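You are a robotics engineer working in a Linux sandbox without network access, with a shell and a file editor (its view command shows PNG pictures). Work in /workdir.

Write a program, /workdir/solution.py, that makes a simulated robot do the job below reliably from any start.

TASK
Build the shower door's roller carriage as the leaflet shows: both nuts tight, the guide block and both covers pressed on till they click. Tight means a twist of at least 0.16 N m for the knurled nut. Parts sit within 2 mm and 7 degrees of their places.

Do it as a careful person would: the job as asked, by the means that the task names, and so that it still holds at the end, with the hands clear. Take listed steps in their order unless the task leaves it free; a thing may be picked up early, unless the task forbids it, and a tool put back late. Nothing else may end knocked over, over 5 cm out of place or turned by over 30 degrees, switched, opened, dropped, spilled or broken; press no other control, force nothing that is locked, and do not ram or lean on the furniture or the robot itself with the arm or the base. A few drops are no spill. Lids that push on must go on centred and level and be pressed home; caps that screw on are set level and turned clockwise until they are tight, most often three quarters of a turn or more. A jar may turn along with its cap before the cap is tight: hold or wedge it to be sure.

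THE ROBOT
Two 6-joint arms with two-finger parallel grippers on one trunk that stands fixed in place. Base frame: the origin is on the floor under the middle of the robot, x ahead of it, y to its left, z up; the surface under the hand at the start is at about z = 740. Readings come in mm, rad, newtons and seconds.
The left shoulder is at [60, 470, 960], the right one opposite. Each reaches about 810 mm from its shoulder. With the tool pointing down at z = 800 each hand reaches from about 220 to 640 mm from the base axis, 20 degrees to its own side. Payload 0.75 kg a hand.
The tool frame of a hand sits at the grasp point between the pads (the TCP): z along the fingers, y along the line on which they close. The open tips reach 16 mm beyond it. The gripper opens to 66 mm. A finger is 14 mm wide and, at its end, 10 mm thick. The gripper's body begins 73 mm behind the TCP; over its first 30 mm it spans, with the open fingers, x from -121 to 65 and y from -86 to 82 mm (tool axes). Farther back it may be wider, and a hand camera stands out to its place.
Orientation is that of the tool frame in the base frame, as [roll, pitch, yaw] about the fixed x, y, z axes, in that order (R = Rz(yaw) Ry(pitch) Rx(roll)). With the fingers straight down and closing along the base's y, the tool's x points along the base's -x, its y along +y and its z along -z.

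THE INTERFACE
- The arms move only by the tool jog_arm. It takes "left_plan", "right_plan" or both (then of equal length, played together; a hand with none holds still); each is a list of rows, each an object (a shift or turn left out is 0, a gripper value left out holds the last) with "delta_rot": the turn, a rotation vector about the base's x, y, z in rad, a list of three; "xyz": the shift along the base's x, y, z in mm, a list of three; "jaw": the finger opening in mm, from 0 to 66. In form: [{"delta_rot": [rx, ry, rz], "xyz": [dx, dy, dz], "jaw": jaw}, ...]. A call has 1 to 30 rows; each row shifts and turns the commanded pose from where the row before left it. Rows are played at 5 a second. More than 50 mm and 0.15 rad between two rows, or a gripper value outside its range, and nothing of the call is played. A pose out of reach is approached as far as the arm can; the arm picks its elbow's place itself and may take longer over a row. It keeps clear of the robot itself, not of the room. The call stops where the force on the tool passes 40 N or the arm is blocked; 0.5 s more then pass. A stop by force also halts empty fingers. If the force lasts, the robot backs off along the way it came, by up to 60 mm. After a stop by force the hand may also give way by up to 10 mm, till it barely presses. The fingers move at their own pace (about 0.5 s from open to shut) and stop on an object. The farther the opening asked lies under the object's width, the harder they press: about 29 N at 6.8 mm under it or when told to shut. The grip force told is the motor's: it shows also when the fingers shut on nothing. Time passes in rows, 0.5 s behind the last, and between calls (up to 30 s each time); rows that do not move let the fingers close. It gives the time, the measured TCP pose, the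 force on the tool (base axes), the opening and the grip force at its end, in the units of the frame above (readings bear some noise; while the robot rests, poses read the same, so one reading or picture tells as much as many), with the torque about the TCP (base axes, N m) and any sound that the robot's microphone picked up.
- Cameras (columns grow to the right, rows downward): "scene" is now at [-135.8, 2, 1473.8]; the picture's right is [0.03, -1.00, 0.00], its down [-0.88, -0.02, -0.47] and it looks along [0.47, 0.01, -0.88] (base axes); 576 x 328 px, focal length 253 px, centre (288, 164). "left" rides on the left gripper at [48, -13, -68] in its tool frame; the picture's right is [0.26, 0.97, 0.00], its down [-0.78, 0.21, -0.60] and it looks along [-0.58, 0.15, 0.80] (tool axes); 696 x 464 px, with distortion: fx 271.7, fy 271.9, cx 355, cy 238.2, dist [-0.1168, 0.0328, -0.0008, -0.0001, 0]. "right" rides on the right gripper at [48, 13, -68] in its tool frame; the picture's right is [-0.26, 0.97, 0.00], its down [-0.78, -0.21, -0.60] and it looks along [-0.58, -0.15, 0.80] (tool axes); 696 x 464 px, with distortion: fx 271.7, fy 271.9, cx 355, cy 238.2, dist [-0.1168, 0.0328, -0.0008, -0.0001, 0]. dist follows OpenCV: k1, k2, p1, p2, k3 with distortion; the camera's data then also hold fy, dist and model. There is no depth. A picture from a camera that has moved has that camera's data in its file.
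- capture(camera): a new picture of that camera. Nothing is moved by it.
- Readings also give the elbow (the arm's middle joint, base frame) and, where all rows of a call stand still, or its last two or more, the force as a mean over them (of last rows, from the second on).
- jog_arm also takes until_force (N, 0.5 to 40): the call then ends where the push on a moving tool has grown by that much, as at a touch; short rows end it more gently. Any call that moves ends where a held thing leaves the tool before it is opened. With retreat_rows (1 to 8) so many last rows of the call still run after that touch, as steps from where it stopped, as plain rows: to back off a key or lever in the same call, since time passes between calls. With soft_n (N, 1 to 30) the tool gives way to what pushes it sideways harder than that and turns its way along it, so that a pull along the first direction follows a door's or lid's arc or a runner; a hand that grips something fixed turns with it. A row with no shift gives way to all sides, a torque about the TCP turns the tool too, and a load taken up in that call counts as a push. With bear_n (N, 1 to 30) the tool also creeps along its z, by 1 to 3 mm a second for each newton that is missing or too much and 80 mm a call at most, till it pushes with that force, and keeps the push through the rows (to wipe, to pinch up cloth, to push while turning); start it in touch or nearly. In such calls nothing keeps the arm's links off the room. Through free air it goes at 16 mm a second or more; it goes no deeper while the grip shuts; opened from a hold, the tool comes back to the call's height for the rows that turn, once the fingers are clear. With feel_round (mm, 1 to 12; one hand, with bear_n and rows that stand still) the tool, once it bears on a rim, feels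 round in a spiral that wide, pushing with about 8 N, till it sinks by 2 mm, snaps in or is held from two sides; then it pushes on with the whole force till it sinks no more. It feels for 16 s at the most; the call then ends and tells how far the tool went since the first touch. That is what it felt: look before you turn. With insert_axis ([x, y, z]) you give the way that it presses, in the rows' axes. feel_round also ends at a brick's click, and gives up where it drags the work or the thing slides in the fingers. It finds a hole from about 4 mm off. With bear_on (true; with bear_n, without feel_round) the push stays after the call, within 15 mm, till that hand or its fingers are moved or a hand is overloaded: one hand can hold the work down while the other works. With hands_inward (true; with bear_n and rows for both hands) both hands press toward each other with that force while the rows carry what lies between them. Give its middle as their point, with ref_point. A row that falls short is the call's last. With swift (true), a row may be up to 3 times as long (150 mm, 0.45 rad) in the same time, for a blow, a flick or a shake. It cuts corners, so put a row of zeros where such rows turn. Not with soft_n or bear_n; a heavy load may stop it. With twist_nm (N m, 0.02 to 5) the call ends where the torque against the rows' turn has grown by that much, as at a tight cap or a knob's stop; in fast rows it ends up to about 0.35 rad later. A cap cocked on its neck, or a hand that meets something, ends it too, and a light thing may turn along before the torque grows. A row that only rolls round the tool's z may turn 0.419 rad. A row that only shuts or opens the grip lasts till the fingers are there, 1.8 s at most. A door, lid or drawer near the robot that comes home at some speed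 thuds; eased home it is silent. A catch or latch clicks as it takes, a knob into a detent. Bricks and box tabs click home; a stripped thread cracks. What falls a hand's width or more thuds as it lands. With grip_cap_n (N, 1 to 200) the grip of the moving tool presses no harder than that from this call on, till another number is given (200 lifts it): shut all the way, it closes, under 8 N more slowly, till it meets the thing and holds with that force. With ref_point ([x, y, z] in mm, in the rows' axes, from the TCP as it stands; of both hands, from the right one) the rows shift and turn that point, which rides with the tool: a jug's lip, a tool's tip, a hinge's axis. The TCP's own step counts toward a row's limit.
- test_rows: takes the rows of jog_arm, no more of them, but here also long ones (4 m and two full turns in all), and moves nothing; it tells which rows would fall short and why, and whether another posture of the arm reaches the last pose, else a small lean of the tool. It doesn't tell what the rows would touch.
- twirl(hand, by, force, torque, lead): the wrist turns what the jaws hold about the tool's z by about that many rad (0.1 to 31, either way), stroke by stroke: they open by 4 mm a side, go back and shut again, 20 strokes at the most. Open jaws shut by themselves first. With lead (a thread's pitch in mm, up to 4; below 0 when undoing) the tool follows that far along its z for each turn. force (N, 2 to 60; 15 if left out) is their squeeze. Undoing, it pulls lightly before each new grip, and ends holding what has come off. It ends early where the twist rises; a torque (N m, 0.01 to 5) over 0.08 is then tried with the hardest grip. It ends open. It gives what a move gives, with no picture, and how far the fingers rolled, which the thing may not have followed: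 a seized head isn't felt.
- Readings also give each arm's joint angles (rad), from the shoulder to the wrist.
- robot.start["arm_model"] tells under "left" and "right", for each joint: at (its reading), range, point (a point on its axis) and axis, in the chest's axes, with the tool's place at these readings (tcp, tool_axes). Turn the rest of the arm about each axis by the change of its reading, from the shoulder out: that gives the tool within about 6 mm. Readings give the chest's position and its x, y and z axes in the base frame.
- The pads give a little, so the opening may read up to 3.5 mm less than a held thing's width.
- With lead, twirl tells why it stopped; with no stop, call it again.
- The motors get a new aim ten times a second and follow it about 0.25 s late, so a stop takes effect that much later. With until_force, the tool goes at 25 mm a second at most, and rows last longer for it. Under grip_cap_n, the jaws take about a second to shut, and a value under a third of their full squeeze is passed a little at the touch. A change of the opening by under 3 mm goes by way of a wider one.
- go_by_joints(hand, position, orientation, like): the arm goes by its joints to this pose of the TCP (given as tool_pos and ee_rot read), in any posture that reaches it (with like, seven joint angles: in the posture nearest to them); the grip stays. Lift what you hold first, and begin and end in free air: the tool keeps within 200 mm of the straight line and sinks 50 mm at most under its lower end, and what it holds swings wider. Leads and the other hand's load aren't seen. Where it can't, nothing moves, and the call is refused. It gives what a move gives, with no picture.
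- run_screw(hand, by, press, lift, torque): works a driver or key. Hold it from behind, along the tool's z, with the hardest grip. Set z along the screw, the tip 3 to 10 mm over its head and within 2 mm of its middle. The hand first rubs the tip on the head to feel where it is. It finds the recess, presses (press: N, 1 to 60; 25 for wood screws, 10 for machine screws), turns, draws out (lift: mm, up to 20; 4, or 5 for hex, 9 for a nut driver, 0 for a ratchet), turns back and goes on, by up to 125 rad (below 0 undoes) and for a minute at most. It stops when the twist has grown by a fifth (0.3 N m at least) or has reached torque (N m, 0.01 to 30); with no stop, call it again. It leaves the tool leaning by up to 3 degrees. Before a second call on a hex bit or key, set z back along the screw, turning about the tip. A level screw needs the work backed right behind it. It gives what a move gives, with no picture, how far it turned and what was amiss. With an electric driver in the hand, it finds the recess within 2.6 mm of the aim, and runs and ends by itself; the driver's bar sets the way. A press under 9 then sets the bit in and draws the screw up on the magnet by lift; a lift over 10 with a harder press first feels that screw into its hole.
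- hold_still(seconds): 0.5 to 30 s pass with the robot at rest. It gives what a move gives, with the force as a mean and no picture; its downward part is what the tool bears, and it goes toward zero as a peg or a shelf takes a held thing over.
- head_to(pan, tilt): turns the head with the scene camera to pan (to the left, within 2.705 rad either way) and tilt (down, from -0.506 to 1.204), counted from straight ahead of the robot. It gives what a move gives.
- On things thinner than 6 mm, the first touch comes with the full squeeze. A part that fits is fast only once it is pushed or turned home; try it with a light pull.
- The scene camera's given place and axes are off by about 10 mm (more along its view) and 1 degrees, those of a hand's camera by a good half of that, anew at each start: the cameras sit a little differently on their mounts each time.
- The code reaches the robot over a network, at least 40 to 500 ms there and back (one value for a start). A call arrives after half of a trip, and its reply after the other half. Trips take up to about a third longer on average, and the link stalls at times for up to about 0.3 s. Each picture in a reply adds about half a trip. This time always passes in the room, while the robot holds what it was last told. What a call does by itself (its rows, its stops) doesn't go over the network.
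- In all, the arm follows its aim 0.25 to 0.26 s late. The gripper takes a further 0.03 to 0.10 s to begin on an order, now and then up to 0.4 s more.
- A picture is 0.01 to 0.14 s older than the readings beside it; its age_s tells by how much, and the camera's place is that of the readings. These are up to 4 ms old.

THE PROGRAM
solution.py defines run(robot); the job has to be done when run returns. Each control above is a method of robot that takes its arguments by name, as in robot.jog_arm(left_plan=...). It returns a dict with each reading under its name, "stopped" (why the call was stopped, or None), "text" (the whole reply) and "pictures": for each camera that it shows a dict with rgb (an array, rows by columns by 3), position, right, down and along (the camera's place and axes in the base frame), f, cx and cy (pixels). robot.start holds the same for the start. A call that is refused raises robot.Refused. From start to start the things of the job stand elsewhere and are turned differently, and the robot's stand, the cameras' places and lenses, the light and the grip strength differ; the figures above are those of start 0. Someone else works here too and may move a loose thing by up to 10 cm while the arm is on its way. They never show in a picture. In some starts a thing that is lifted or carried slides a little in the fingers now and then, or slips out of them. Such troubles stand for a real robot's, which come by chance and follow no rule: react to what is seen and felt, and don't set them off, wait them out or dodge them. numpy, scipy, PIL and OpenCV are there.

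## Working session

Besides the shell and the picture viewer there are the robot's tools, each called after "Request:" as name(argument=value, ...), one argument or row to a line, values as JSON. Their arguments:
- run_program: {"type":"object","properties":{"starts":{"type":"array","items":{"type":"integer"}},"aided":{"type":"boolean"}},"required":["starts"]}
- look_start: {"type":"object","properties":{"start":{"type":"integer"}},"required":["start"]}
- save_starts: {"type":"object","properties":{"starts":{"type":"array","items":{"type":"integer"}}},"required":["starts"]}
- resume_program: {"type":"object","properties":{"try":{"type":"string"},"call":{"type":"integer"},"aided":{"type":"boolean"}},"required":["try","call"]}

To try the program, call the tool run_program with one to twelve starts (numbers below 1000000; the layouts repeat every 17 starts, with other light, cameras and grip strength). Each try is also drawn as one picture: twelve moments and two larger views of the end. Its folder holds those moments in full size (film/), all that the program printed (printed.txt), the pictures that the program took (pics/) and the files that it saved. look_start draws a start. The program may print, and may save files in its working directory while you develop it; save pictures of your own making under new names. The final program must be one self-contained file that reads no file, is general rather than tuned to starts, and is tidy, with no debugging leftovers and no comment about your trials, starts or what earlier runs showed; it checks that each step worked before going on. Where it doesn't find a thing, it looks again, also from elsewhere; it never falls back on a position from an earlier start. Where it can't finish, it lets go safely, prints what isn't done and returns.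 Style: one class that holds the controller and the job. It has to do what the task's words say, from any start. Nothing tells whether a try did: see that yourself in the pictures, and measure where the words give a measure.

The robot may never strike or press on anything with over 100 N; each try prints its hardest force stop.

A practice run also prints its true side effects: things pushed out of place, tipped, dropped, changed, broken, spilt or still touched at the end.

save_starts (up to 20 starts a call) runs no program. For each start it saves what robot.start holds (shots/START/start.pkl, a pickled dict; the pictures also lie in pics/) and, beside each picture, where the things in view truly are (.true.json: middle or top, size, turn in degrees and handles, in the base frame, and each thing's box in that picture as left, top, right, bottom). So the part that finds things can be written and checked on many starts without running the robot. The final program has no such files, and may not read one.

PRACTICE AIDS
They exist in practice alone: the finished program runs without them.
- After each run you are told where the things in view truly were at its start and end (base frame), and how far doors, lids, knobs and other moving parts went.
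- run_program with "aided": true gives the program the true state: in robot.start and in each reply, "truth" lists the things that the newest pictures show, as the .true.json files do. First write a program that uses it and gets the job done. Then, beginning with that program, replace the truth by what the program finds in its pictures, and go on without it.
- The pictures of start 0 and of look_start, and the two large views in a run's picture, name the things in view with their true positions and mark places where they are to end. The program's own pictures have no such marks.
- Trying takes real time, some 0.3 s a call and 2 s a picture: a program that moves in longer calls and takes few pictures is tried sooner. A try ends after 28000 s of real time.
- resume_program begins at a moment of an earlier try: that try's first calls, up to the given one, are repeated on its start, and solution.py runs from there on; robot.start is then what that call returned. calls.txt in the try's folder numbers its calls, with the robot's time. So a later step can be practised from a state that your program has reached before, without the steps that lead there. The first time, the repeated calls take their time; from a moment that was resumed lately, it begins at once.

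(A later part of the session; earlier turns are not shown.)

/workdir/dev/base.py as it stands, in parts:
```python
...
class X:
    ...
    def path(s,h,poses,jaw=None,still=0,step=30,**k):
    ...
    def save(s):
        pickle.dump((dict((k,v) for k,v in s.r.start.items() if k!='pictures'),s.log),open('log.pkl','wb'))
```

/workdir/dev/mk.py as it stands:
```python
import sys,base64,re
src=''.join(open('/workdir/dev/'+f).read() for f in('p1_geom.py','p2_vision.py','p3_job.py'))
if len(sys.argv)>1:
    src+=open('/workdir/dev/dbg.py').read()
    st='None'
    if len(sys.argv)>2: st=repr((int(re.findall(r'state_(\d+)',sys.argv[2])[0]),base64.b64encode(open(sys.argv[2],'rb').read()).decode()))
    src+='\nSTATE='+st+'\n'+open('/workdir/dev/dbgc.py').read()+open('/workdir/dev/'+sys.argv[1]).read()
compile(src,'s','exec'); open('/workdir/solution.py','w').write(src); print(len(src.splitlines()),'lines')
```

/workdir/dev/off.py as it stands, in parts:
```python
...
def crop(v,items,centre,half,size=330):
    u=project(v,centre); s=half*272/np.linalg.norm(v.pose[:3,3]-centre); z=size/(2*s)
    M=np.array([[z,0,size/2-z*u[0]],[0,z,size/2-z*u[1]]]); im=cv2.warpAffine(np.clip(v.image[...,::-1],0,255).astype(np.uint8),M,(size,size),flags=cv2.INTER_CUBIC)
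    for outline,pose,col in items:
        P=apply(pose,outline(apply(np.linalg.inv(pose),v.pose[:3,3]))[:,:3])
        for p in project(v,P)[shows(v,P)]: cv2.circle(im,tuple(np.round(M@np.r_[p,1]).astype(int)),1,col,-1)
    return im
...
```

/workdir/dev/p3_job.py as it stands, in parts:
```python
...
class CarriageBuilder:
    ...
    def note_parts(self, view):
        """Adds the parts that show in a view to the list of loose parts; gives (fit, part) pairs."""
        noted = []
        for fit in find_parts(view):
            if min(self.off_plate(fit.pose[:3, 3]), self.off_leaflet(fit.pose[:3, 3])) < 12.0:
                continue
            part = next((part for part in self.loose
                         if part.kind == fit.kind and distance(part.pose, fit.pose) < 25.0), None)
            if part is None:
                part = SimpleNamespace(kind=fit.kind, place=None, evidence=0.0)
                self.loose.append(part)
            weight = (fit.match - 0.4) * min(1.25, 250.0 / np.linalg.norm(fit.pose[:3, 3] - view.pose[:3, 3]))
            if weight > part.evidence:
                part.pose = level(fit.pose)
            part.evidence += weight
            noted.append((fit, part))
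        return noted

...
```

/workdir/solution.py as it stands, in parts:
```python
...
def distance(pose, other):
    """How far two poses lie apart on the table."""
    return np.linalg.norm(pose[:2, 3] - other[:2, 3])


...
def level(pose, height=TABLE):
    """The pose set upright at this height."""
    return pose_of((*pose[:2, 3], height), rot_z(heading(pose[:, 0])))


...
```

```bash
cd /workdir/dev; export OMP_NUM_THREADS=1; python3 - <<'E'
s=open('p3_job.py').read()
old='''            if weight > part.evidence:
                part.pose = level(fit.pose)
'''
new='''            if part.evidence == 0.0 or (weight > part.evidence and distance(part.pose, fit.pose) > 8.0):
                part.pose = level(fit.pose)
'''
assert s.count(old)==1
open('p3_job.py','w').write(s.replace(old,new))
E
python3 mk.py; python3 lint.py; sed -n 548,602p p3_job.py; cp ../solution.py bak3/final_v5.py; diff bak3/final_v4.py ../solution.py
```

```text
2005 lines
lines 2005 long []
unused ['__init__']
unused in tool {'self'}
unused in joints {'self'}
unused in within_reach {'self'}
unused in outward {'self'}
unused in load {'self'}
unused in commanded {'self'}
unused in measure_mount {'self'}
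unused in holds {'self'}
unused in carrying {'self'}
unused in turn_over {'self'}
attrs never read set() {None}
        if fit is None:
            raise RuntimeError("the plate was not found")
        self.plate = SimpleNamespace(kind="plate", pose=level(fit.pose), votes=0.0)
        near_views = [view for arm in self.arms[::-1] for view in self.study_plate(arm)]
        if self.plate.votes < 0:
            self.plate.pose = self.plate.pose @ pose_of(rotation=rot_z(np.pi))
        for view in views + near_views:
            view.pose = self.camera(view.arm, view.q)
        self.leaflet = find_leaflet(views)
        self.map_parts(views, near_views)
        nearest = min([*apply(self.plate.pose, POSTS)[:, 0]]
                      + [part.pose[0, 3] for part in self.loose if part.evidence > 0.5])
        self.front = max(nearest - 30.0, SLAB_FRONT + 60.0)

    def map_parts(self, views, near_views):
        """Finds the parts in the views, and calibrates on them too."""
        for view in views:
            for fit, part in self.note_parts(view):
                self.add_sighting(view, fit, part)
        self.calibrate()
        for reach in (8.0, 3.2):
            self.sightings = [seen for seen in self.sightings if seen.thing is self.plate]
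            for view in views + near_views:
                view.pose = self.camera(view.arm, view.q)
                for part in self.found():
                    if distance(part.pose, view.pose) < 260.0:
                        fit = fit_part(view, part.kind, part.pose, reach, sink=3.0)
                        if fit.seen > 0.7 and fit.match > 0.55 and looks_like(view, part.kind, fit.pose):
                            self.add_sighting(view, fit, part)
            self.calibrate()

    # ------------------------------------------------------------ planning

    def on_plate(self, place, height):
        return self.plate.pose @ pose_of((*place, height))

    def off_plate(self, points, plate=None):
        """How far these points lie outside the plate, seen from above."""
        local = apply(np.linalg.inv(self.plate.pose if plate is None else plate), points)
        return (np.abs(local[..., :2]) - PLATE_HALF).max(-1)

    def off_leaflet(self, points):
        """How far these points lie before, beside or above the leaflet."""
        behind, along, height = np.moveaxis(apply(np.linalg.inv(self.leaflet), points), -1, 0)
        before = height * np.sin(LEAFLET_LEAN) - behind * np.cos(LEAFLET_LEAN)
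        return np.max([before, np.abs(along) - LEAFLET_HALF - 10.0, height - LEAFLET_TOP], axis=0)

    def in_the_open(self, spot, margin):
        """Whether a part can stand at this spot, in the work area between the slab and the leaflet."""
        return min(spot[0, 3] - SLAB_FRONT + 5.0, self.off_leaflet(spot[:3, 3]) - 10.0,
                   WORK_AREA[1][1] - abs(spot[1, 3])) > margin

    def open_places(self, kind):
        done = [part.place for part in self.fitted if part.kind == kind and part.home]
        return [place for place in places_for(kind) if place not in done]
699a700,709
> def roughness(view, kind, pose):
>     """The share of the ground around a part in which edges turn up by chance."""
>     rings = np.vstack([circle((0, 0), extent(kind) + more, PARTS[kind].height / 2, 40) for more in (7.0, 11.0, 15.0)])
>     rings = rings[shows(view, apply(pose, rings[:, :3]))]
>     if len(rings) < 10:
>         return 0.0
>     pixels, normals = edge_normals(view, apply(pose, rings[:, :3]), rings[:, 3:] @ pose[:3, :3].T)
>     return np.mean(find_edges(view, pixels, normals, 1.5)[1] > 8.0)
> 
> 
745c755
<                     and on_wood(view, fit.pose, part.radius)):
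---
>                     and on_wood(view, fit.pose, part.radius) and fit.match > roughness(view, kind, fit.pose) + 0.24):
1192c1202,1203
<             if part.evidence == 0.0:
---
>             weight = (fit.match - 0.4) * min(1.25, 250.0 / np.linalg.norm(fit.pose[:3, 3] - view.pose[:3, 3]))
>             if part.evidence == 0.0 or (weight > part.evidence and distance(part.pose, fit.pose) > 8.0):
1194,1195c1205
<             away = np.linalg.norm(fit.pose[:3, 3] - view.pose[:3, 3])
<             part.evidence += (fit.match - 0.4) * min(1.25, 250.0 / away)
---
>             part.evidence += weight
1236c1246
<         if fit.score > 22.0:
---
>         if fit.score > 22.0 and fit.match > np.mean([roughness(view, fit.kind, fit.pose) for view in views]) + 0.31:
```

Request:
run_program(
  starts=[5101,5102,5103,5104,5105,5107,5108,5109,5110,5113,5100,5106],
)

```text
start 5101: the program ran to its end; ended at 1151 s after 514 calls; force stops 0; side effects: none; picture: runs/037_start5101/film.png
truly, at the start (base frame, mm): carriage plate middle [346.0, 72.0, 768.0], turned -92.0 degrees; spacer ring middle [368.0, 197.0, 745.0], turned -56.0 degrees; ball bearing middle [330.0, 288.0, 747.0], turned -4.0 degrees; grooved wheel middle [423.0, 309.0, 749.0], turned 89.0 degrees; spacer ring middle [452.0, -120.0, 745.0], turned -106.0 degrees; ball bearing middle [279.0, -164.0, 747.0], turned -153.0 degrees; grooved wheel middle [449.0, -24.0, 749.0], turned 105.0 degrees; knurled nut middle [341.0, -85.0, 747.0], turned 151.0 degrees; axle cover middle [267.0, 123.0, 750.0], turned 144.0 degrees; knurled nut middle [424.0, 165.0, 747.0], turned -2.0 degrees; axle cover middle [484.0, 162.0, 750.0], turned 137.0 degrees; guide block middle [339.0,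 -249.0, 753.0], turned -110.0 degrees; leaflet middle [697.0, 54.0, 873.0], turned -96.0 degrees
truly, at the end (base frame, mm): carriage plate middle [343.0, 72.0, 768.0], turned -91.0 degrees; grooved wheel middle [344.0, 124.0, 768.0], turned -26.0 degrees; grooved wheel middle [343.0, 20.0, 768.0], turned 33.0 degrees; axle cover middle [344.0, 20.0, 789.0], turned 160.0 degrees; axle cover middle [345.0, 124.0, 789.0], turned -162.0 degrees; guide block middle [327.0, 72.0, 763.0], turned 180.0 degrees
At 185 s: a block is not where it was.
The carriage is built. The block and covers clicked; the nuts took 0.41 and 0.49 N m.

start 5102: the program ran to its end; ended at 1443 s after 642 calls; force stops 0; side effects: none; picture: runs/037_start5102/film.png
truly, at the start (base frame, mm): carriage plate middle [396.0, -48.0, 768.0], turned 8.0 degrees; spacer ring middle [237.0, 5.0, 745.0], turned -22.0 degrees; ball bearing middle [550.0, 113.0, 747.0], turned 35.0 degrees; grooved wheel middle [427.0, 218.0, 749.0], turned 180.0 degrees; spacer ring middle [398.0, -334.0, 745.0], turned 157.0 degrees; ball bearing middle [348.0, 30.0, 747.0], turned 104.0 degrees; grooved wheel middle [431.0, -204.0, 749.0], turned -96.0 degrees; knurled nut middle [547.0, -64.0, 747.0], turned -157.0 degrees; axle cover middle [452.0, -135.0, 750.0], turned -70.0 degrees; knurled nut middle [417.0, 109.0, 747.0], turned 65.0 degrees; axle cover middle [559.0, -215.0, 750.0], turned 79.0 degrees; guide block middle [245.0, -209.0, 753.0], turned 134.0 degrees; leaflet middle [722.0, -27.0, 873.0], turned -87.0 degrees
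truly, at the end (base frame, mm): carriage plate middle [383.0, -71.0, 768.0], turned 3.0 degrees; grooved wheel middle [435.0, -67.0, 768.0], turned -33.0 degrees; ball bearing middle [331.0, -73.0, 767.0], turned 141.0 degrees; grooved wheel middle [331.0, -73.0, 768.0], turned -45.0 degrees; axle cover middle [331.0, -73.0, 789.0], turned -25.0 degrees; knurled nut middle [331.0, -73.0, 781.0], turned 18.0 degrees; axle cover middle [435.0, -67.0, 789.0], turned 99.0 degrees; guide block middle [384.0, -87.0, 763.0], turned 94.0 degrees
At 564 s: stopped in row 10 (left hand): the held thing left the tool; the commanded pose is now the measured one.
At 565 s: a nut has to be looked for.
At 565 s: the nut is not in the left hand.
At 992 s: the nut is not in the right hand.
The carriage is built. The block and covers clicked; the nuts took 0.30 and 0.42 N m.

start 5103: the program ran to its end; ended at 1108 s after 553 calls; force stops 0; side effects: none; picture: runs/037_start5103/film.png
truly, at the start (base frame, mm): carriage plate middle [289.0, 36.0, 768.0], turned 87.0 degrees; spacer ring middle [326.0, -105.0, 745.0], turned 110.0 degrees; ball bearing middle [398.0, 236.0, 747.0], turned -157.0 degrees; grooved wheel middle [486.0, 34.0, 749.0], turned -107.0 degrees; spacer ring middle [246.0, -219.0, 745.0], turned -92.0 degrees; ball bearing middle [504.0, -216.0, 747.0], turned -32.0 degrees; grooved wheel middle [480.0, -304.0, 749.0], turned 86.0 degrees; knurled nut middle [383.0, -99.0, 747.0], turned 11.0 degrees; axle cover middle [388.0, 162.0, 750.0], turned 167.0 degrees; knurled nut middle [341.0, 249.0, 747.0], turned -79.0 degrees; axle cover middle [400.0, -177.0, 750.0], turned -103.0 degrees; guide block middle [501.0, -65.0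, 753.0], turned -43.0 degrees
truly, at the end (base frame, mm): carriage plate middle [291.0, 34.0, 768.0], turned 87.0 degrees; grooved wheel middle [293.0, 86.0, 768.0], turned -53.0 degrees; grooved wheel middle [288.0, -19.0, 768.0], turned -153.0 degrees; knurled nut middle [287.0, -18.0, 781.0], turned -12.0 degrees; axle cover middle [293.0, 86.0, 789.0], turned -178.0 degrees; axle cover middle [287.0, -18.0, 789.0], turned -112.0 degrees; guide block middle [307.0, 33.0, 763.0], turned 86.0 degrees
The carriage is built. The block and covers clicked; the nuts took 0.30 and 0.27 N m.

start 5104: the program ran to its end; ended at 1072 s after 547 calls; force stops 0; side effects: none; picture: runs/037_start5104/film.png
truly, at the start (base frame, mm): carriage plate middle [288.0, 65.0, 768.0], turned -87.0 degrees; spacer ring middle [478.0, 14.0, 745.0], turned -8.0 degrees; ball bearing middle [335.0, 254.0, 747.0], turned 145.0 degrees; grooved wheel middle [392.0, 36.0, 749.0], turned -62.0 degrees; spacer ring middle [430.0, -142.0, 745.0], turned 13.0 degrees; ball bearing middle [490.0, 114.0, 747.0], turned 92.0 degrees; grooved wheel middle [501.0, -112.0, 749.0], turned -5.0 degrees; axle cover middle [430.0, 137.0, 750.0], turned -78.0 degrees; knurled nut middle [298.0, 189.0, 747.0], turned 15.0 degrees; axle cover middle [274.0, -225.0, 750.0], turned 45.0 degrees; guide block middle [223.0, -50.0, 753.0], turned -103.0 degrees; leaflet middle [677.0, 14.0, 873.0], turned -92.0 degrees
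truly, at the end (base frame, mm): carriage plate middle [278.0, 56.0, 768.0], turned -89.0 degrees; grooved wheel middle [278.0, 108.0, 768.0], turned -142.0 degrees; grooved wheel middle [280.0, 4.0, 768.0], turned 94.0 degrees; axle cover middle [278.0, 108.0, 789.0], turned -94.0 degrees; axle cover middle [280.0, 4.0, 789.0], turned 75.0 degrees; guide block middle [262.0, 56.0, 763.0], turned 91.0 degrees
The carriage is built. The block and covers clicked; the nuts took 0.33 and 0.35 N m.

start 5105: the program ran to its end; ended at 1369 s after 618 calls; force stops 0; side effects: none; picture: runs/037_start5105/film.png
truly, at the start (base frame, mm): carriage plate middle [462.0, 74.0, 768.0], turned -86.0 degrees; spacer ring middle [473.0, 356.0, 745.0], turned 9.0 degrees; ball bearing middle [365.0, 189.0, 747.0], turned 88.0 degrees; grooved wheel middle [601.0, 191.0, 749.0], turned -62.0 degrees; spacer ring middle [572.0, 100.0, 745.0], turned -95.0 degrees; ball bearing middle [433.0, -74.0, 747.0], turned -105.0 degrees; grooved wheel middle [540.0, -207.0, 749.0], turned 93.0 degrees; knurled nut middle [502.0, -267.0, 747.0], turned -179.0 degrees; axle cover middle [429.0, 284.0, 750.0], turned -143.0 degrees; knurled nut middle [359.0, 128.0, 747.0], turned -149.0 degrees; axle cover middle [543.0, -59.0, 750.0], turned 2.0 degrees; guide block middle [638.0, -134.0, 753.0], turned -173.0 degrees
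truly, at the end (base frame, mm): carriage plate middle [433.0, 106.0, 768.0], turned -88.0 degrees; grooved wheel middle [432.0, 157.0, 768.0], turned -166.0 degrees; grooved wheel middle [437.0, 53.0, 768.0], turned -127.0 degrees; axle cover middle [432.0, 158.0, 789.0], turned -141.0 degrees; axle cover middle [436.0, 54.0, 789.0], turned 56.0 degrees; guide block middle [417.0, 105.0, 763.0], turned -88.0 degrees
At 318 s: a ring is not where it was.
The carriage is built. The block and covers clicked; the nuts took 0.43 and 0.41 N m.

start 5107: the program ran to its end; ended at 1203 s after 609 calls; force stops 0; side effects: none; picture: runs/037_start5107/film.png
truly, at the start (base frame, mm): carriage plate middle [458.0, 111.0, 768.0], turned 170.0 degrees; spacer ring middle [342.0, 200.0, 745.0], turned -174.0 degrees; ball bearing middle [439.0, 34.0, 747.0], turned 64.0 degrees; grooved wheel middle [419.0, 202.0, 749.0], turned -99.0 degrees; spacer ring middle [377.0, -237.0, 745.0], turned -41.0 degrees; ball bearing middle [380.0, -370.0, 747.0], turned 177.0 degrees; grooved wheel middle [261.0, -251.0, 749.0], turned 180.0 degrees; knurled nut middle [384.0, -320.0, 747.0], turned 113.0 degrees; axle cover middle [344.0, -84.0, 750.0], turned -178.0 degrees; knurled nut middle [535.0, -25.0, 747.0], turned -1.0 degrees; axle cover middle [271.0, 41.0, 750.0], turned 71.0 degrees; guide block middle [412.0, -175.0, 753.0], turned -94.0 degrees; leaflet middle [724.0, 19.0, 873.0], turned -91.0 degrees
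truly, at the end (base frame, mm): carriage plate middle [440.0, 126.0, 768.0], turned 173.0 degrees; grooved wheel middle [388.0, 133.0, 768.0], turned -180.0 degrees; grooved wheel middle [491.0, 120.0, 768.0], turned 111.0 degrees; axle cover middle [388.0, 132.0, 789.0], turned 133.0 degrees; axle cover middle [491.0, 119.0, 789.0], turned 34.0 degrees; guide block middle [442.0, 142.0, 763.0], turned -97.0 degrees
At 478 s: a wheel is not where it was.
The carriage is built. The block and covers clicked; the nuts took 0.33 and 0.36 N m.

start 5108: the program ran to its end; ended at 1740 s after 719 calls; force stops 0; side effects: none; picture: runs/037_start5108/film.png
truly, at the start (base frame, mm): carriage plate middle [475.0, 91.0, 768.0], turned 177.0 degrees; spacer ring middle [592.0, 189.0, 745.0], turned 155.0 degrees; ball bearing middle [417.0, -68.0, 747.0], turned -8.0 degrees; grooved wheel middle [505.0, 192.0, 749.0], turned 109.0 degrees; spacer ring middle [420.0, -6.0, 745.0], turned 168.0 degrees; ball bearing middle [540.0, -273.0, 747.0], turned 120.0 degrees; grooved wheel middle [443.0, -186.0, 749.0], turned 110.0 degrees; knurled nut middle [481.0, -56.0, 747.0], turned 50.0 degrees; axle cover middle [646.0, 126.0, 750.0], turned 21.0 degrees; knurled nut middle [330.0, 8.0, 747.0], turned -66.0 degrees; axle cover middle [339.0, 199.0, 750.0], turned -95.0 degrees; guide block middle [570.0, -90.0, 753.0], turned -176.0 degrees
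truly, at the end (base frame, mm): carriage plate middle [449.0, 125.0, 768.0], turned -177.0 degrees; grooved wheel middle [397.0, 121.0, 768.0], turned 52.0 degrees; grooved wheel middle [501.0, 127.0, 768.0], turned 139.0 degrees; axle cover middle [501.0, 126.0, 789.0], turned -75.0 degrees; axle cover middle [397.0, 121.0, 789.0], turned -111.0 degrees; guide block middle [448.0, 141.0, 763.0], turned -177.0 degrees
The carriage is built. The block and covers clicked; the nuts took 0.47 and 0.39 N m.

start 5109: the program ran to its end; ended at 1195 s after 577 calls; force stops 0; side effects: none; picture: runs/037_start5109/film.png
truly, at the start (base frame, mm): carriage plate middle [365.0, -19.0, 768.0], turned 10.0 degrees; spacer ring middle [566.0, 291.0, 745.0], turned 158.0 degrees; ball bearing middle [350.0, 184.0, 747.0], turned 145.0 degrees; grooved wheel middle [299.0, 102.0, 749.0], turned -64.0 degrees; spacer ring middle [557.0, 182.0, 745.0], turned 49.0 degrees; ball bearing middle [339.0, -263.0, 747.0], turned -93.0 degrees; grooved wheel middle [358.0, -135.0, 749.0], turned 159.0 degrees; knurled nut middle [554.0, -160.0, 747.0], turned -26.0 degrees; axle cover middle [495.0, 172.0, 750.0], turned 20.0 degrees; knurled nut middle [645.0, 195.0, 747.0], turned 102.0 degrees; axle cover middle [498.0, 8.0, 750.0], turned -164.0 degrees; guide block middle [506.0, -158.0, 753.0], turned -172.0 degrees
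truly, at the end (base frame, mm): carriage plate middle [359.0, -27.0, 768.0], turned 1.0 degrees; grooved wheel middle [307.0, -28.0, 768.0], turned 105.0 degrees; grooved wheel middle [411.0, -25.0, 768.0], turned -84.0 degrees; knurled nut middle [411.0, -25.0, 781.0], turned -88.0 degrees; axle cover middle [307.0, -27.0, 789.0], turned -39.0 degrees; axle cover middle [411.0, -25.0, 789.0], turned -115.0 degrees; guide block middle [359.0, -43.0, 763.0], turned -89.0 degrees
The carriage is built. The block and covers clicked; the nuts took 0.44 and 0.45 N m.

start 5110: the program ran to its end; ended at 1145 s after 568 calls; force stops 0; side effects: none; picture: runs/037_start5110/film.png
truly, at the start (base frame, mm): carriage plate middle [256.0, 27.0, 768.0], turned -93.0 degrees; ball bearing middle [375.0, 271.0, 747.0], turned 97.0 degrees; grooved wheel middle [467.0, 292.0, 749.0], turned 96.0 degrees; spacer ring middle [380.0, -74.0, 745.0], turned 86.0 degrees; ball bearing middle [404.0, -128.0, 747.0], turned -154.0 degrees; grooved wheel middle [379.0, 130.0, 749.0], turned 27.0 degrees; knurled nut middle [467.0, -76.0, 747.0], turned 38.0 degrees; axle cover middle [449.0, -11.0, 750.0], turned 7.0 degrees; knurled nut middle [390.0, 17.0, 747.0], turned -147.0 degrees; axle cover middle [463.0, -212.0, 750.0], turned 82.0 degrees; guide block middle [277.0, -128.0, 753.0], turned -62.0 degrees; leaflet middle [669.0, -22.0, 873.0], turned -79.0 degrees
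truly, at the end (base frame, mm): carriage plate middle [272.0, 33.0, 768.0], turned -92.0 degrees; grooved wheel middle [270.0, -18.0, 768.0], turned 170.0 degrees; grooved wheel middle [275.0, 85.0, 768.0], turned -77.0 degrees; axle cover middle [275.0, 85.0, 789.0], turned 6.0 degrees; axle cover middle [271.0, -19.0, 789.0], turned 115.0 degrees; guide block middle [256.0, 34.0, 763.0], turned -91.0 degrees
The carriage is built. The block and covers clicked; the nuts took 0.42 and 0.43 N m.

start 5113: the program ran to its end; ended at 1534 s after 701 calls; force stops 0; side effects: none; picture: runs/037_start5113/film.png
truly, at the start (base frame, mm): carriage plate middle [414.0, 7.0, 768.0], turned -167.0 degrees; spacer ring middle [456.0, -87.0, 745.0], turned -58.0 degrees; ball bearing middle [423.0, 99.0, 747.0], turned 33.0 degrees; grooved wheel middle [548.0, 251.0, 749.0], turned 88.0 degrees; spacer ring middle [451.0, -226.0, 745.0], turned 95.0 degrees; ball bearing middle [523.0, 145.0, 747.0], turned 88.0 degrees; grooved wheel middle [613.0, -268.0, 749.0], turned -135.0 degrees; knurled nut middle [433.0, -280.0, 747.0], turned -123.0 degrees; axle cover middle [515.0, -103.0, 750.0], turned -84.0 degrees; knurled nut middle [497.0, -200.0, 747.0], turned 124.0 degrees; axle cover middle [351.0, -155.0, 750.0], turned 88.0 degrees; guide block middle [533.0, -370.0, 753.0], turned -87.0 degrees
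truly, at the end (base frame, mm): carriage plate middle [374.0, 25.0, 768.0], turned -156.0 degrees; grooved wheel middle [421.0, 45.0, 768.0], turned -3.0 degrees; grooved wheel middle [327.0, 4.0, 768.0], turned 140.0 degrees; axle cover middle [326.0, 4.0, 789.0], turned -47.0 degrees; axle cover middle [422.0, 45.0, 789.0], turned 13.0 degrees; guide block middle [367.0, 40.0, 763.0], turned -66.0 degrees
At 824 s: a wheel is not home yet.
At 867 s: a nut is not where it was.
The carriage is built. The block and covers clicked; the nuts took 0.35 and 0.43 N m.

start 5100: the program ran to its end; ended at 1299 s after 568 calls; force stops 0; side effects: none; picture: runs/037_start5100/film.png
truly, at the start (base frame, mm): carriage plate middle [364.0, -115.0, 768.0], turned 159.0 degrees; spacer ring middle [535.0, -78.0, 745.0], turned 0.0 degrees; ball bearing middle [339.0, 60.0, 747.0], turned 34.0 degrees; grooved wheel middle [456.0, 8.0, 749.0], turned 159.0 degrees; spacer ring middle [489.0, -223.0, 745.0], turned 118.0 degrees; ball bearing middle [504.0, -126.0, 747.0], turned -66.0 degrees; grooved wheel middle [379.0, -244.0, 749.0], turned 125.0 degrees; knurled nut middle [473.0, 81.0, 747.0], turned -146.0 degrees; axle cover middle [463.0, 230.0, 750.0], turned -49.0 degrees; knurled nut middle [449.0, -333.0, 747.0], turned -120.0 degrees; axle cover middle [476.0, 139.0, 750.0], turned 166.0 degrees; guide block middle [359.0, -394.0, 753.0], turned -46.0 degrees; dial panel middle [403.0, 922.0, 761.0], turned -105.0 degrees; clockwork motor middle [330.0, 1005.0, 762.0], turned -75.0 degrees; wind-up key middle [432.0, 1013.0, 747.0], turned -160.0 degrees
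truly, at the end (base frame, mm): carriage plate middle [357.0, -123.0, 768.0], turned 160.0 degrees; grooved wheel middle [405.0, -142.0, 768.0], turned 178.0 degrees; grooved wheel middle [308.0, -106.0, 768.0], turned 116.0 degrees; knurled nut middle [406.0, -142.0, 781.0], turned -103.0 degrees; axle cover middle [406.0, -142.0, 789.0], turned -96.0 degrees; axle cover middle [308.0, -107.0, 789.0], turned 135.0 degrees; guide block middle [363.0, -108.0, 763.0], turned -21.0 degrees
The carriage is built. The block and covers clicked; the nuts took 0.35 and 0.45 N m.

start 5106: the program ran to its end; ended at 1111 s after 581 calls; force stops 0; side effects: none; picture: runs/037_start5106/film.png
truly, at the start (base frame, mm): carriage plate middle [321.0, 155.0, 768.0], turned 107.0 degrees; spacer ring middle [497.0, 187.0, 745.0], turned 116.0 degrees; ball bearing middle [376.0, 286.0, 747.0], turned 96.0 degrees; grooved wheel middle [325.0, 393.0, 749.0], turned -158.0 degrees; spacer ring middle [369.0, -33.0, 745.0], turned 97.0 degrees; ball bearing middle [442.0, 240.0, 747.0], turned -30.0 degrees; grooved wheel middle [255.0, -78.0, 749.0], turned 170.0 degrees; knurled nut middle [500.0, -225.0, 747.0], turned 85.0 degrees; axle cover middle [564.0, 267.0, 750.0], turned -10.0 degrees; knurled nut middle [465.0, -67.0, 747.0], turned -82.0 degrees; axle cover middle [524.0, -2.0, 750.0], turned -123.0 degrees; guide block middle [322.0, -89.0, 753.0], turned 17.0 degrees; leaflet middle [690.0, -36.0, 873.0], turned -84.0 degrees
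truly, at the end (base frame, mm): carriage plate middle [314.0, 165.0, 768.0], turned 100.0 degrees; grooved wheel middle [305.0, 216.0, 768.0], turned -70.0 degrees; grooved wheel middle [322.0, 114.0, 768.0], turned 23.0 degrees; axle cover middle [304.0, 216.0, 789.0], turned -20.0 degrees; axle cover middle [322.0, 114.0, 789.0], turned -132.0 degrees; guide block middle [330.0, 168.0, 763.0], turned -80.0 degrees
The carriage is built. The block and covers clicked; the nuts took 0.35 and 0.30 N m.
```

View /workdir/runs/037_start5102/film.png

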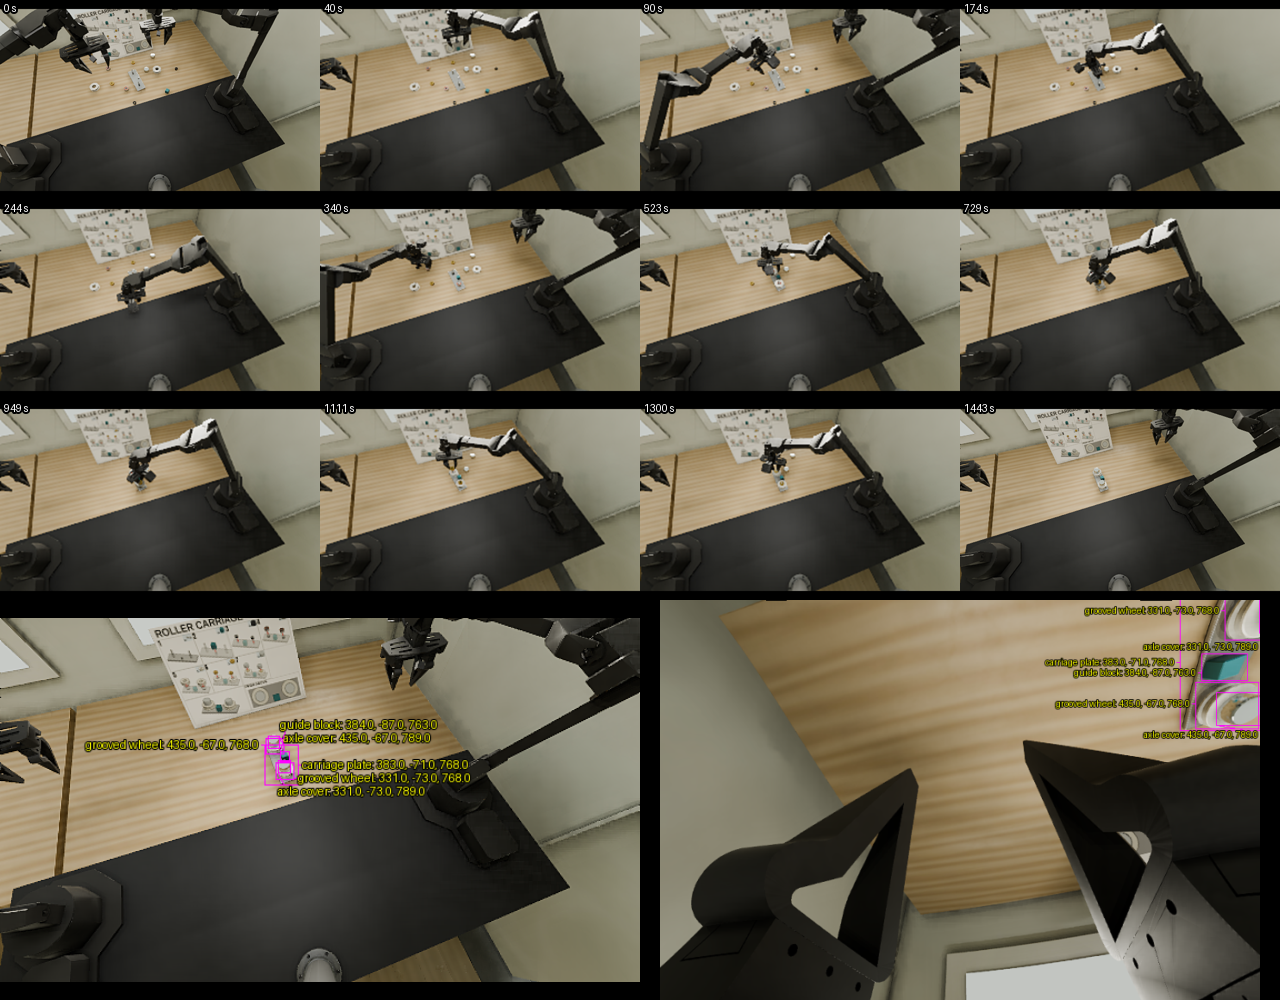

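```bash
cd /workdir/runs/037_start5102; ls; cat printed.txt; wc -l calls.txt; head -3 calls.txt | cut -c1-300; awk '{print}' calls.txt | cut -c1-200 | grep -n -E " (9[4-9][0-9]|10[0-2][0-9])\.[0-9]" | head -80; cat ../../dev/around.py
```

```text
calls.txt
film
film.png
pics
printed.txt
solution.py
At 564 s: stopped in row 10 (left hand): the held thing left the tool; the commanded pose is now the measured one.
At 565 s: a nut has to be looked for.
At 565 s: the nut is not in the left hand.
At 992 s: the nut is not in the right hand.
The carriage is built. The block and covers clicked; the nuts took 0.30 and 0.42 N m.
642 calls.txt
1 0.9 s go_by_joints
2 3.9 s jog_arm
3 5.0 s go_by_joints
408:408 941.2 s jog_arm
409:409 941.5 s capture
410:410 945.9 s jog_arm
411:411 947.5 s jog_arm
412:412 949.2 s jog_arm
413:413 951.1 s jog_arm
414:414 952.7 s jog_arm
415:415 954.3 s jog_arm
416:416 956.3 s jog_arm
417:417 958.1 s jog_arm
418:418 959.9 s jog_arm
419:419 961.9 s jog_arm
420:420 963.7 s jog_arm
421:421 964.9 s jog_arm
422:422 966.4 s jog_arm
423:423 969.0 s jog_arm
424:424 969.4 s capture
425:425 977.7 s jog_arm
426:426 978.0 s capture
427:427 981.7 s jog_arm
428:428 983.9 s jog_arm
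429:429 984.2 s capture
430:430 986.0 s jog_arm
431:431 987.7 s jog_arm
432:432 989.2 s jog_arm
433:433 990.8 s jog_arm
434:434 992.4 s jog_arm
435:435 993.6 s jog_arm
436:436 995.2 s jog_arm
437:437 997.6 s jog_arm
438:438 1000.1 s jog_arm
439:439 1000.4 s capture
440:440 1006.7 s jog_arm
441:441 1007.0 s capture
442:442 1012.3 s jog_arm
443:443 1012.6 s capture
444:444 1017.9 s jog_arm
445:445 1018.2 s capture
import glob,os,sys
from PIL import Image, ImageDraw
def frames(run,t0,t1):
    caps=[float(l.split()[1]) for l in open(f'/workdir/runs/{run}/calls.txt') if l.strip().endswith('capture')]
    fs=sorted([f for f in glob.glob(f'/workdir/runs/{run}/pics/*.png') if not os.path.basename(f).startswith('000')],key=lambda f:int(os.path.basename(f).split('_')[0]))
    fs=fs[len(fs)-len(caps):]; out=[]
    for f,c in zip(fs,caps):
        if t0<=c<=t1:
            m=Image.open(f).convert('RGB').crop((150,20,570,330)); ImageDraw.Draw(m).text((5,5),f'{run} {c}',fill=(255,0,0)); out.append(m)
    return out
out=[]
for a in sys.argv[1:]:
    r,t0,t1=a.split(':'); out+=frames(r,float(t0),float(t1))
W,H=out[0].size; n=3
o=Image.new('RGB',(W*n,H*(-(-len(out)//n))))
for i,m in enumerate(out): o.paste(m,((i%n)*W,(i//n)*H))
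o.save('/workdir/dev/around.png'); print(len(out))
```

```bash
cd /workdir; ls runs/037_start5102/pics | wc -l; python3 dev/around.py 037_start5102:535:600 ; cp dev/around.png dev/a1.png; python3 dev/around.py 037_start5102:935:1075; cp dev/around.png dev/a2.png; grep -n "is not in the" -B3 -A3 dev/p3_job.py | head -30
```

```text
268
6
13
796-    def let_go(self, arm, kind, rise=40.0):
797-        """Stops pushing, opens the fingers and lifts them clear."""
798-        if arm.held and not self.holds(arm):
799:            self.notify(f"the {kind} is not in the {arm.hand} hand")
800-        arm.held = None
801-        self.play(arm, [arm.q + arm.sag], rest=1)
802-        self.set_jaw(arm, gap_for(kind))
```

View /workdir/dev/a1.png

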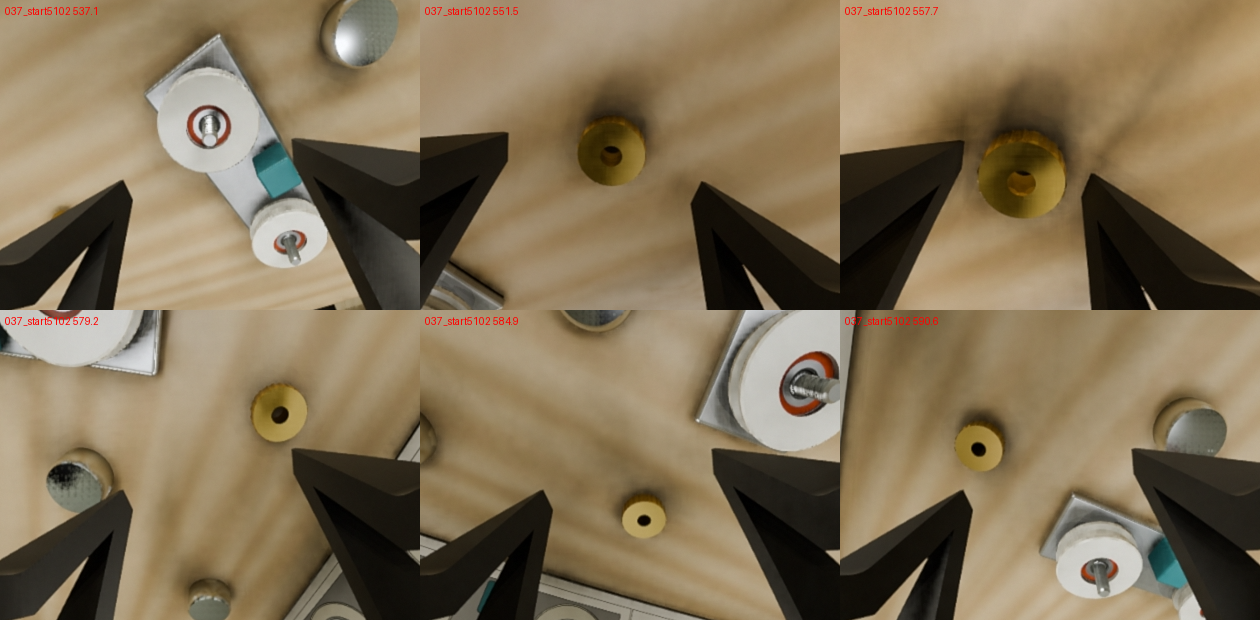

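View /workdir/dev/a2.png

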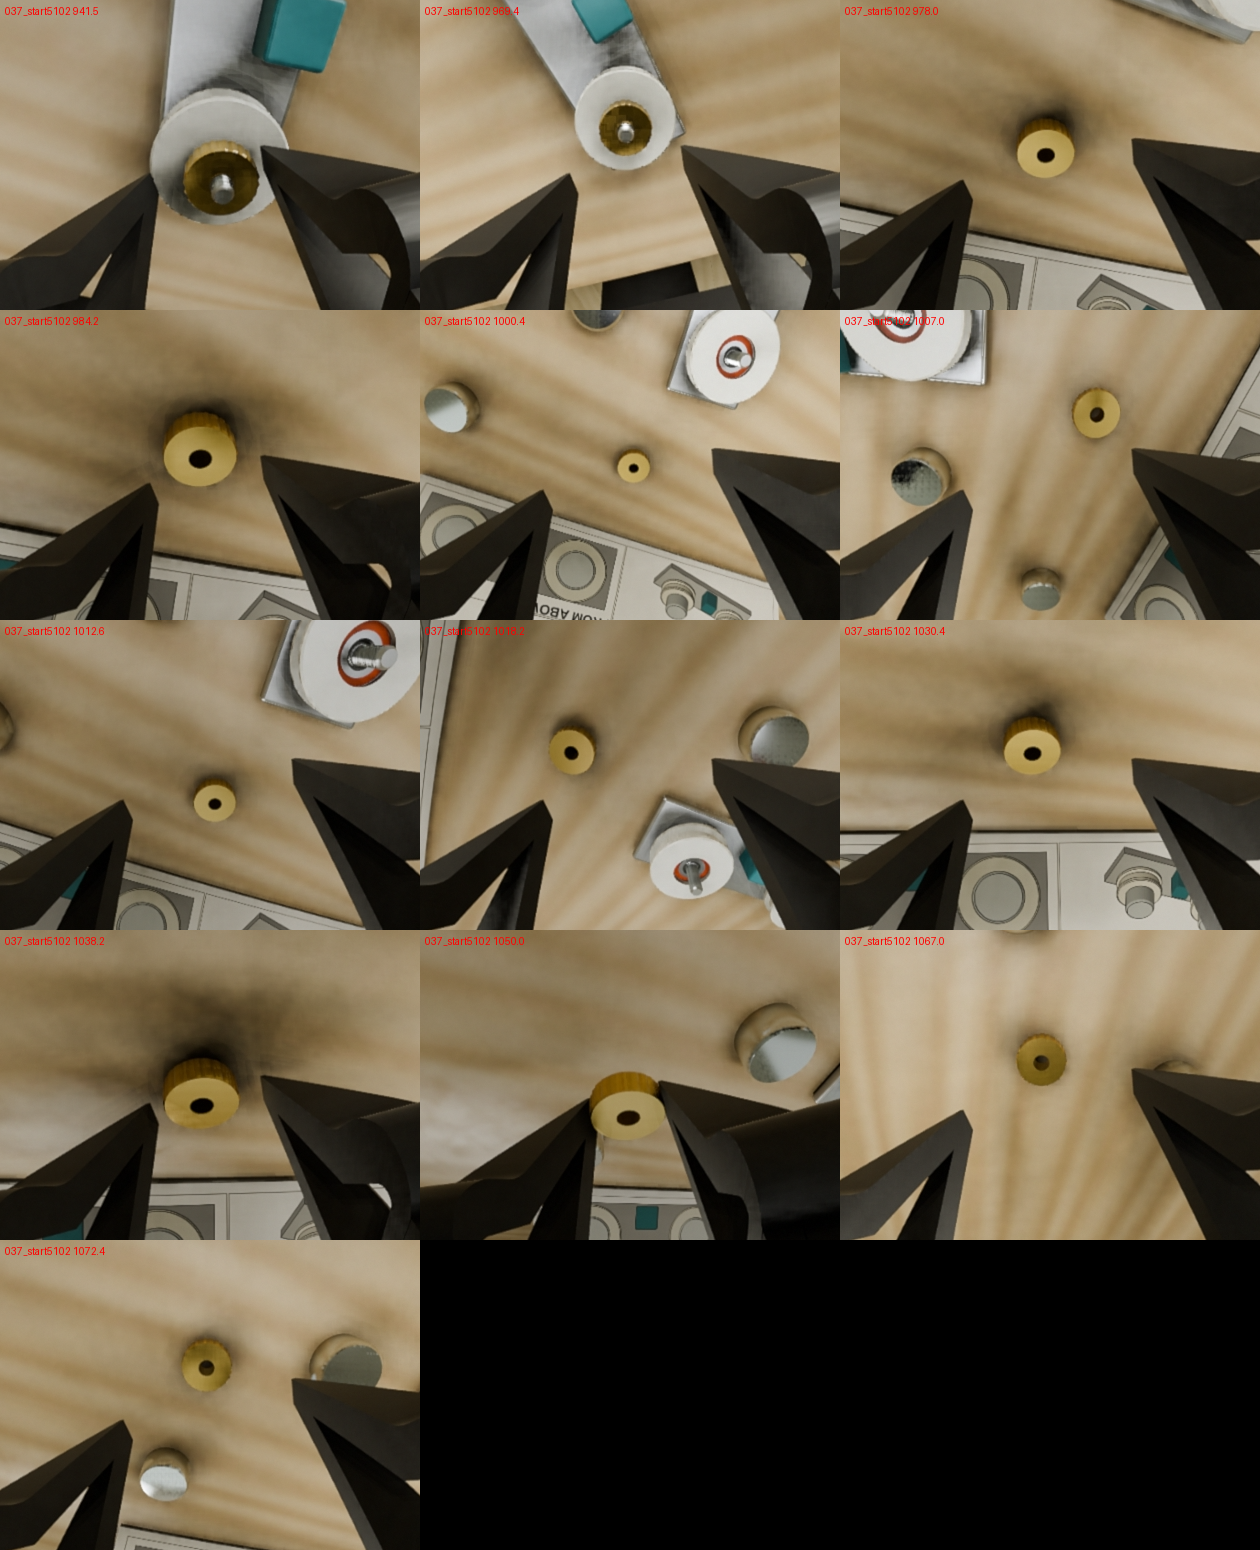

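```bash
cd /workdir; cmp solution.py runs/037_start5102/solution.py && echo same; python3 - <<'E'
import glob,os
from PIL import Image, ImageDraw
runs=sorted(glob.glob('/workdir/runs/037_*')); out=[]
for r in runs:
    fs=sorted([f for f in glob.glob(r+'/pics/*.png') if not os.path.basename(f).startswith('000')],key=lambda f:int(os.path.basename(f).split('_')[0]))
    m=Image.open(fs[-1]).convert('RGB').crop((150,20,570,330)); ImageDraw.Draw(m).text((5,5),os.path.basename(r)+' '+os.path.basename(fs[-1]),fill=(255,0,0)); out.append(m)
W,H=out[0].size;n=4
o=Image.new('RGB',(W*n,H*3))
for i,m in enumerate(out): o.paste(m,((i%n)*W,(i//n)*H))
o.save('/workdir/dev/ends37.png')
E
```

```text
same
```

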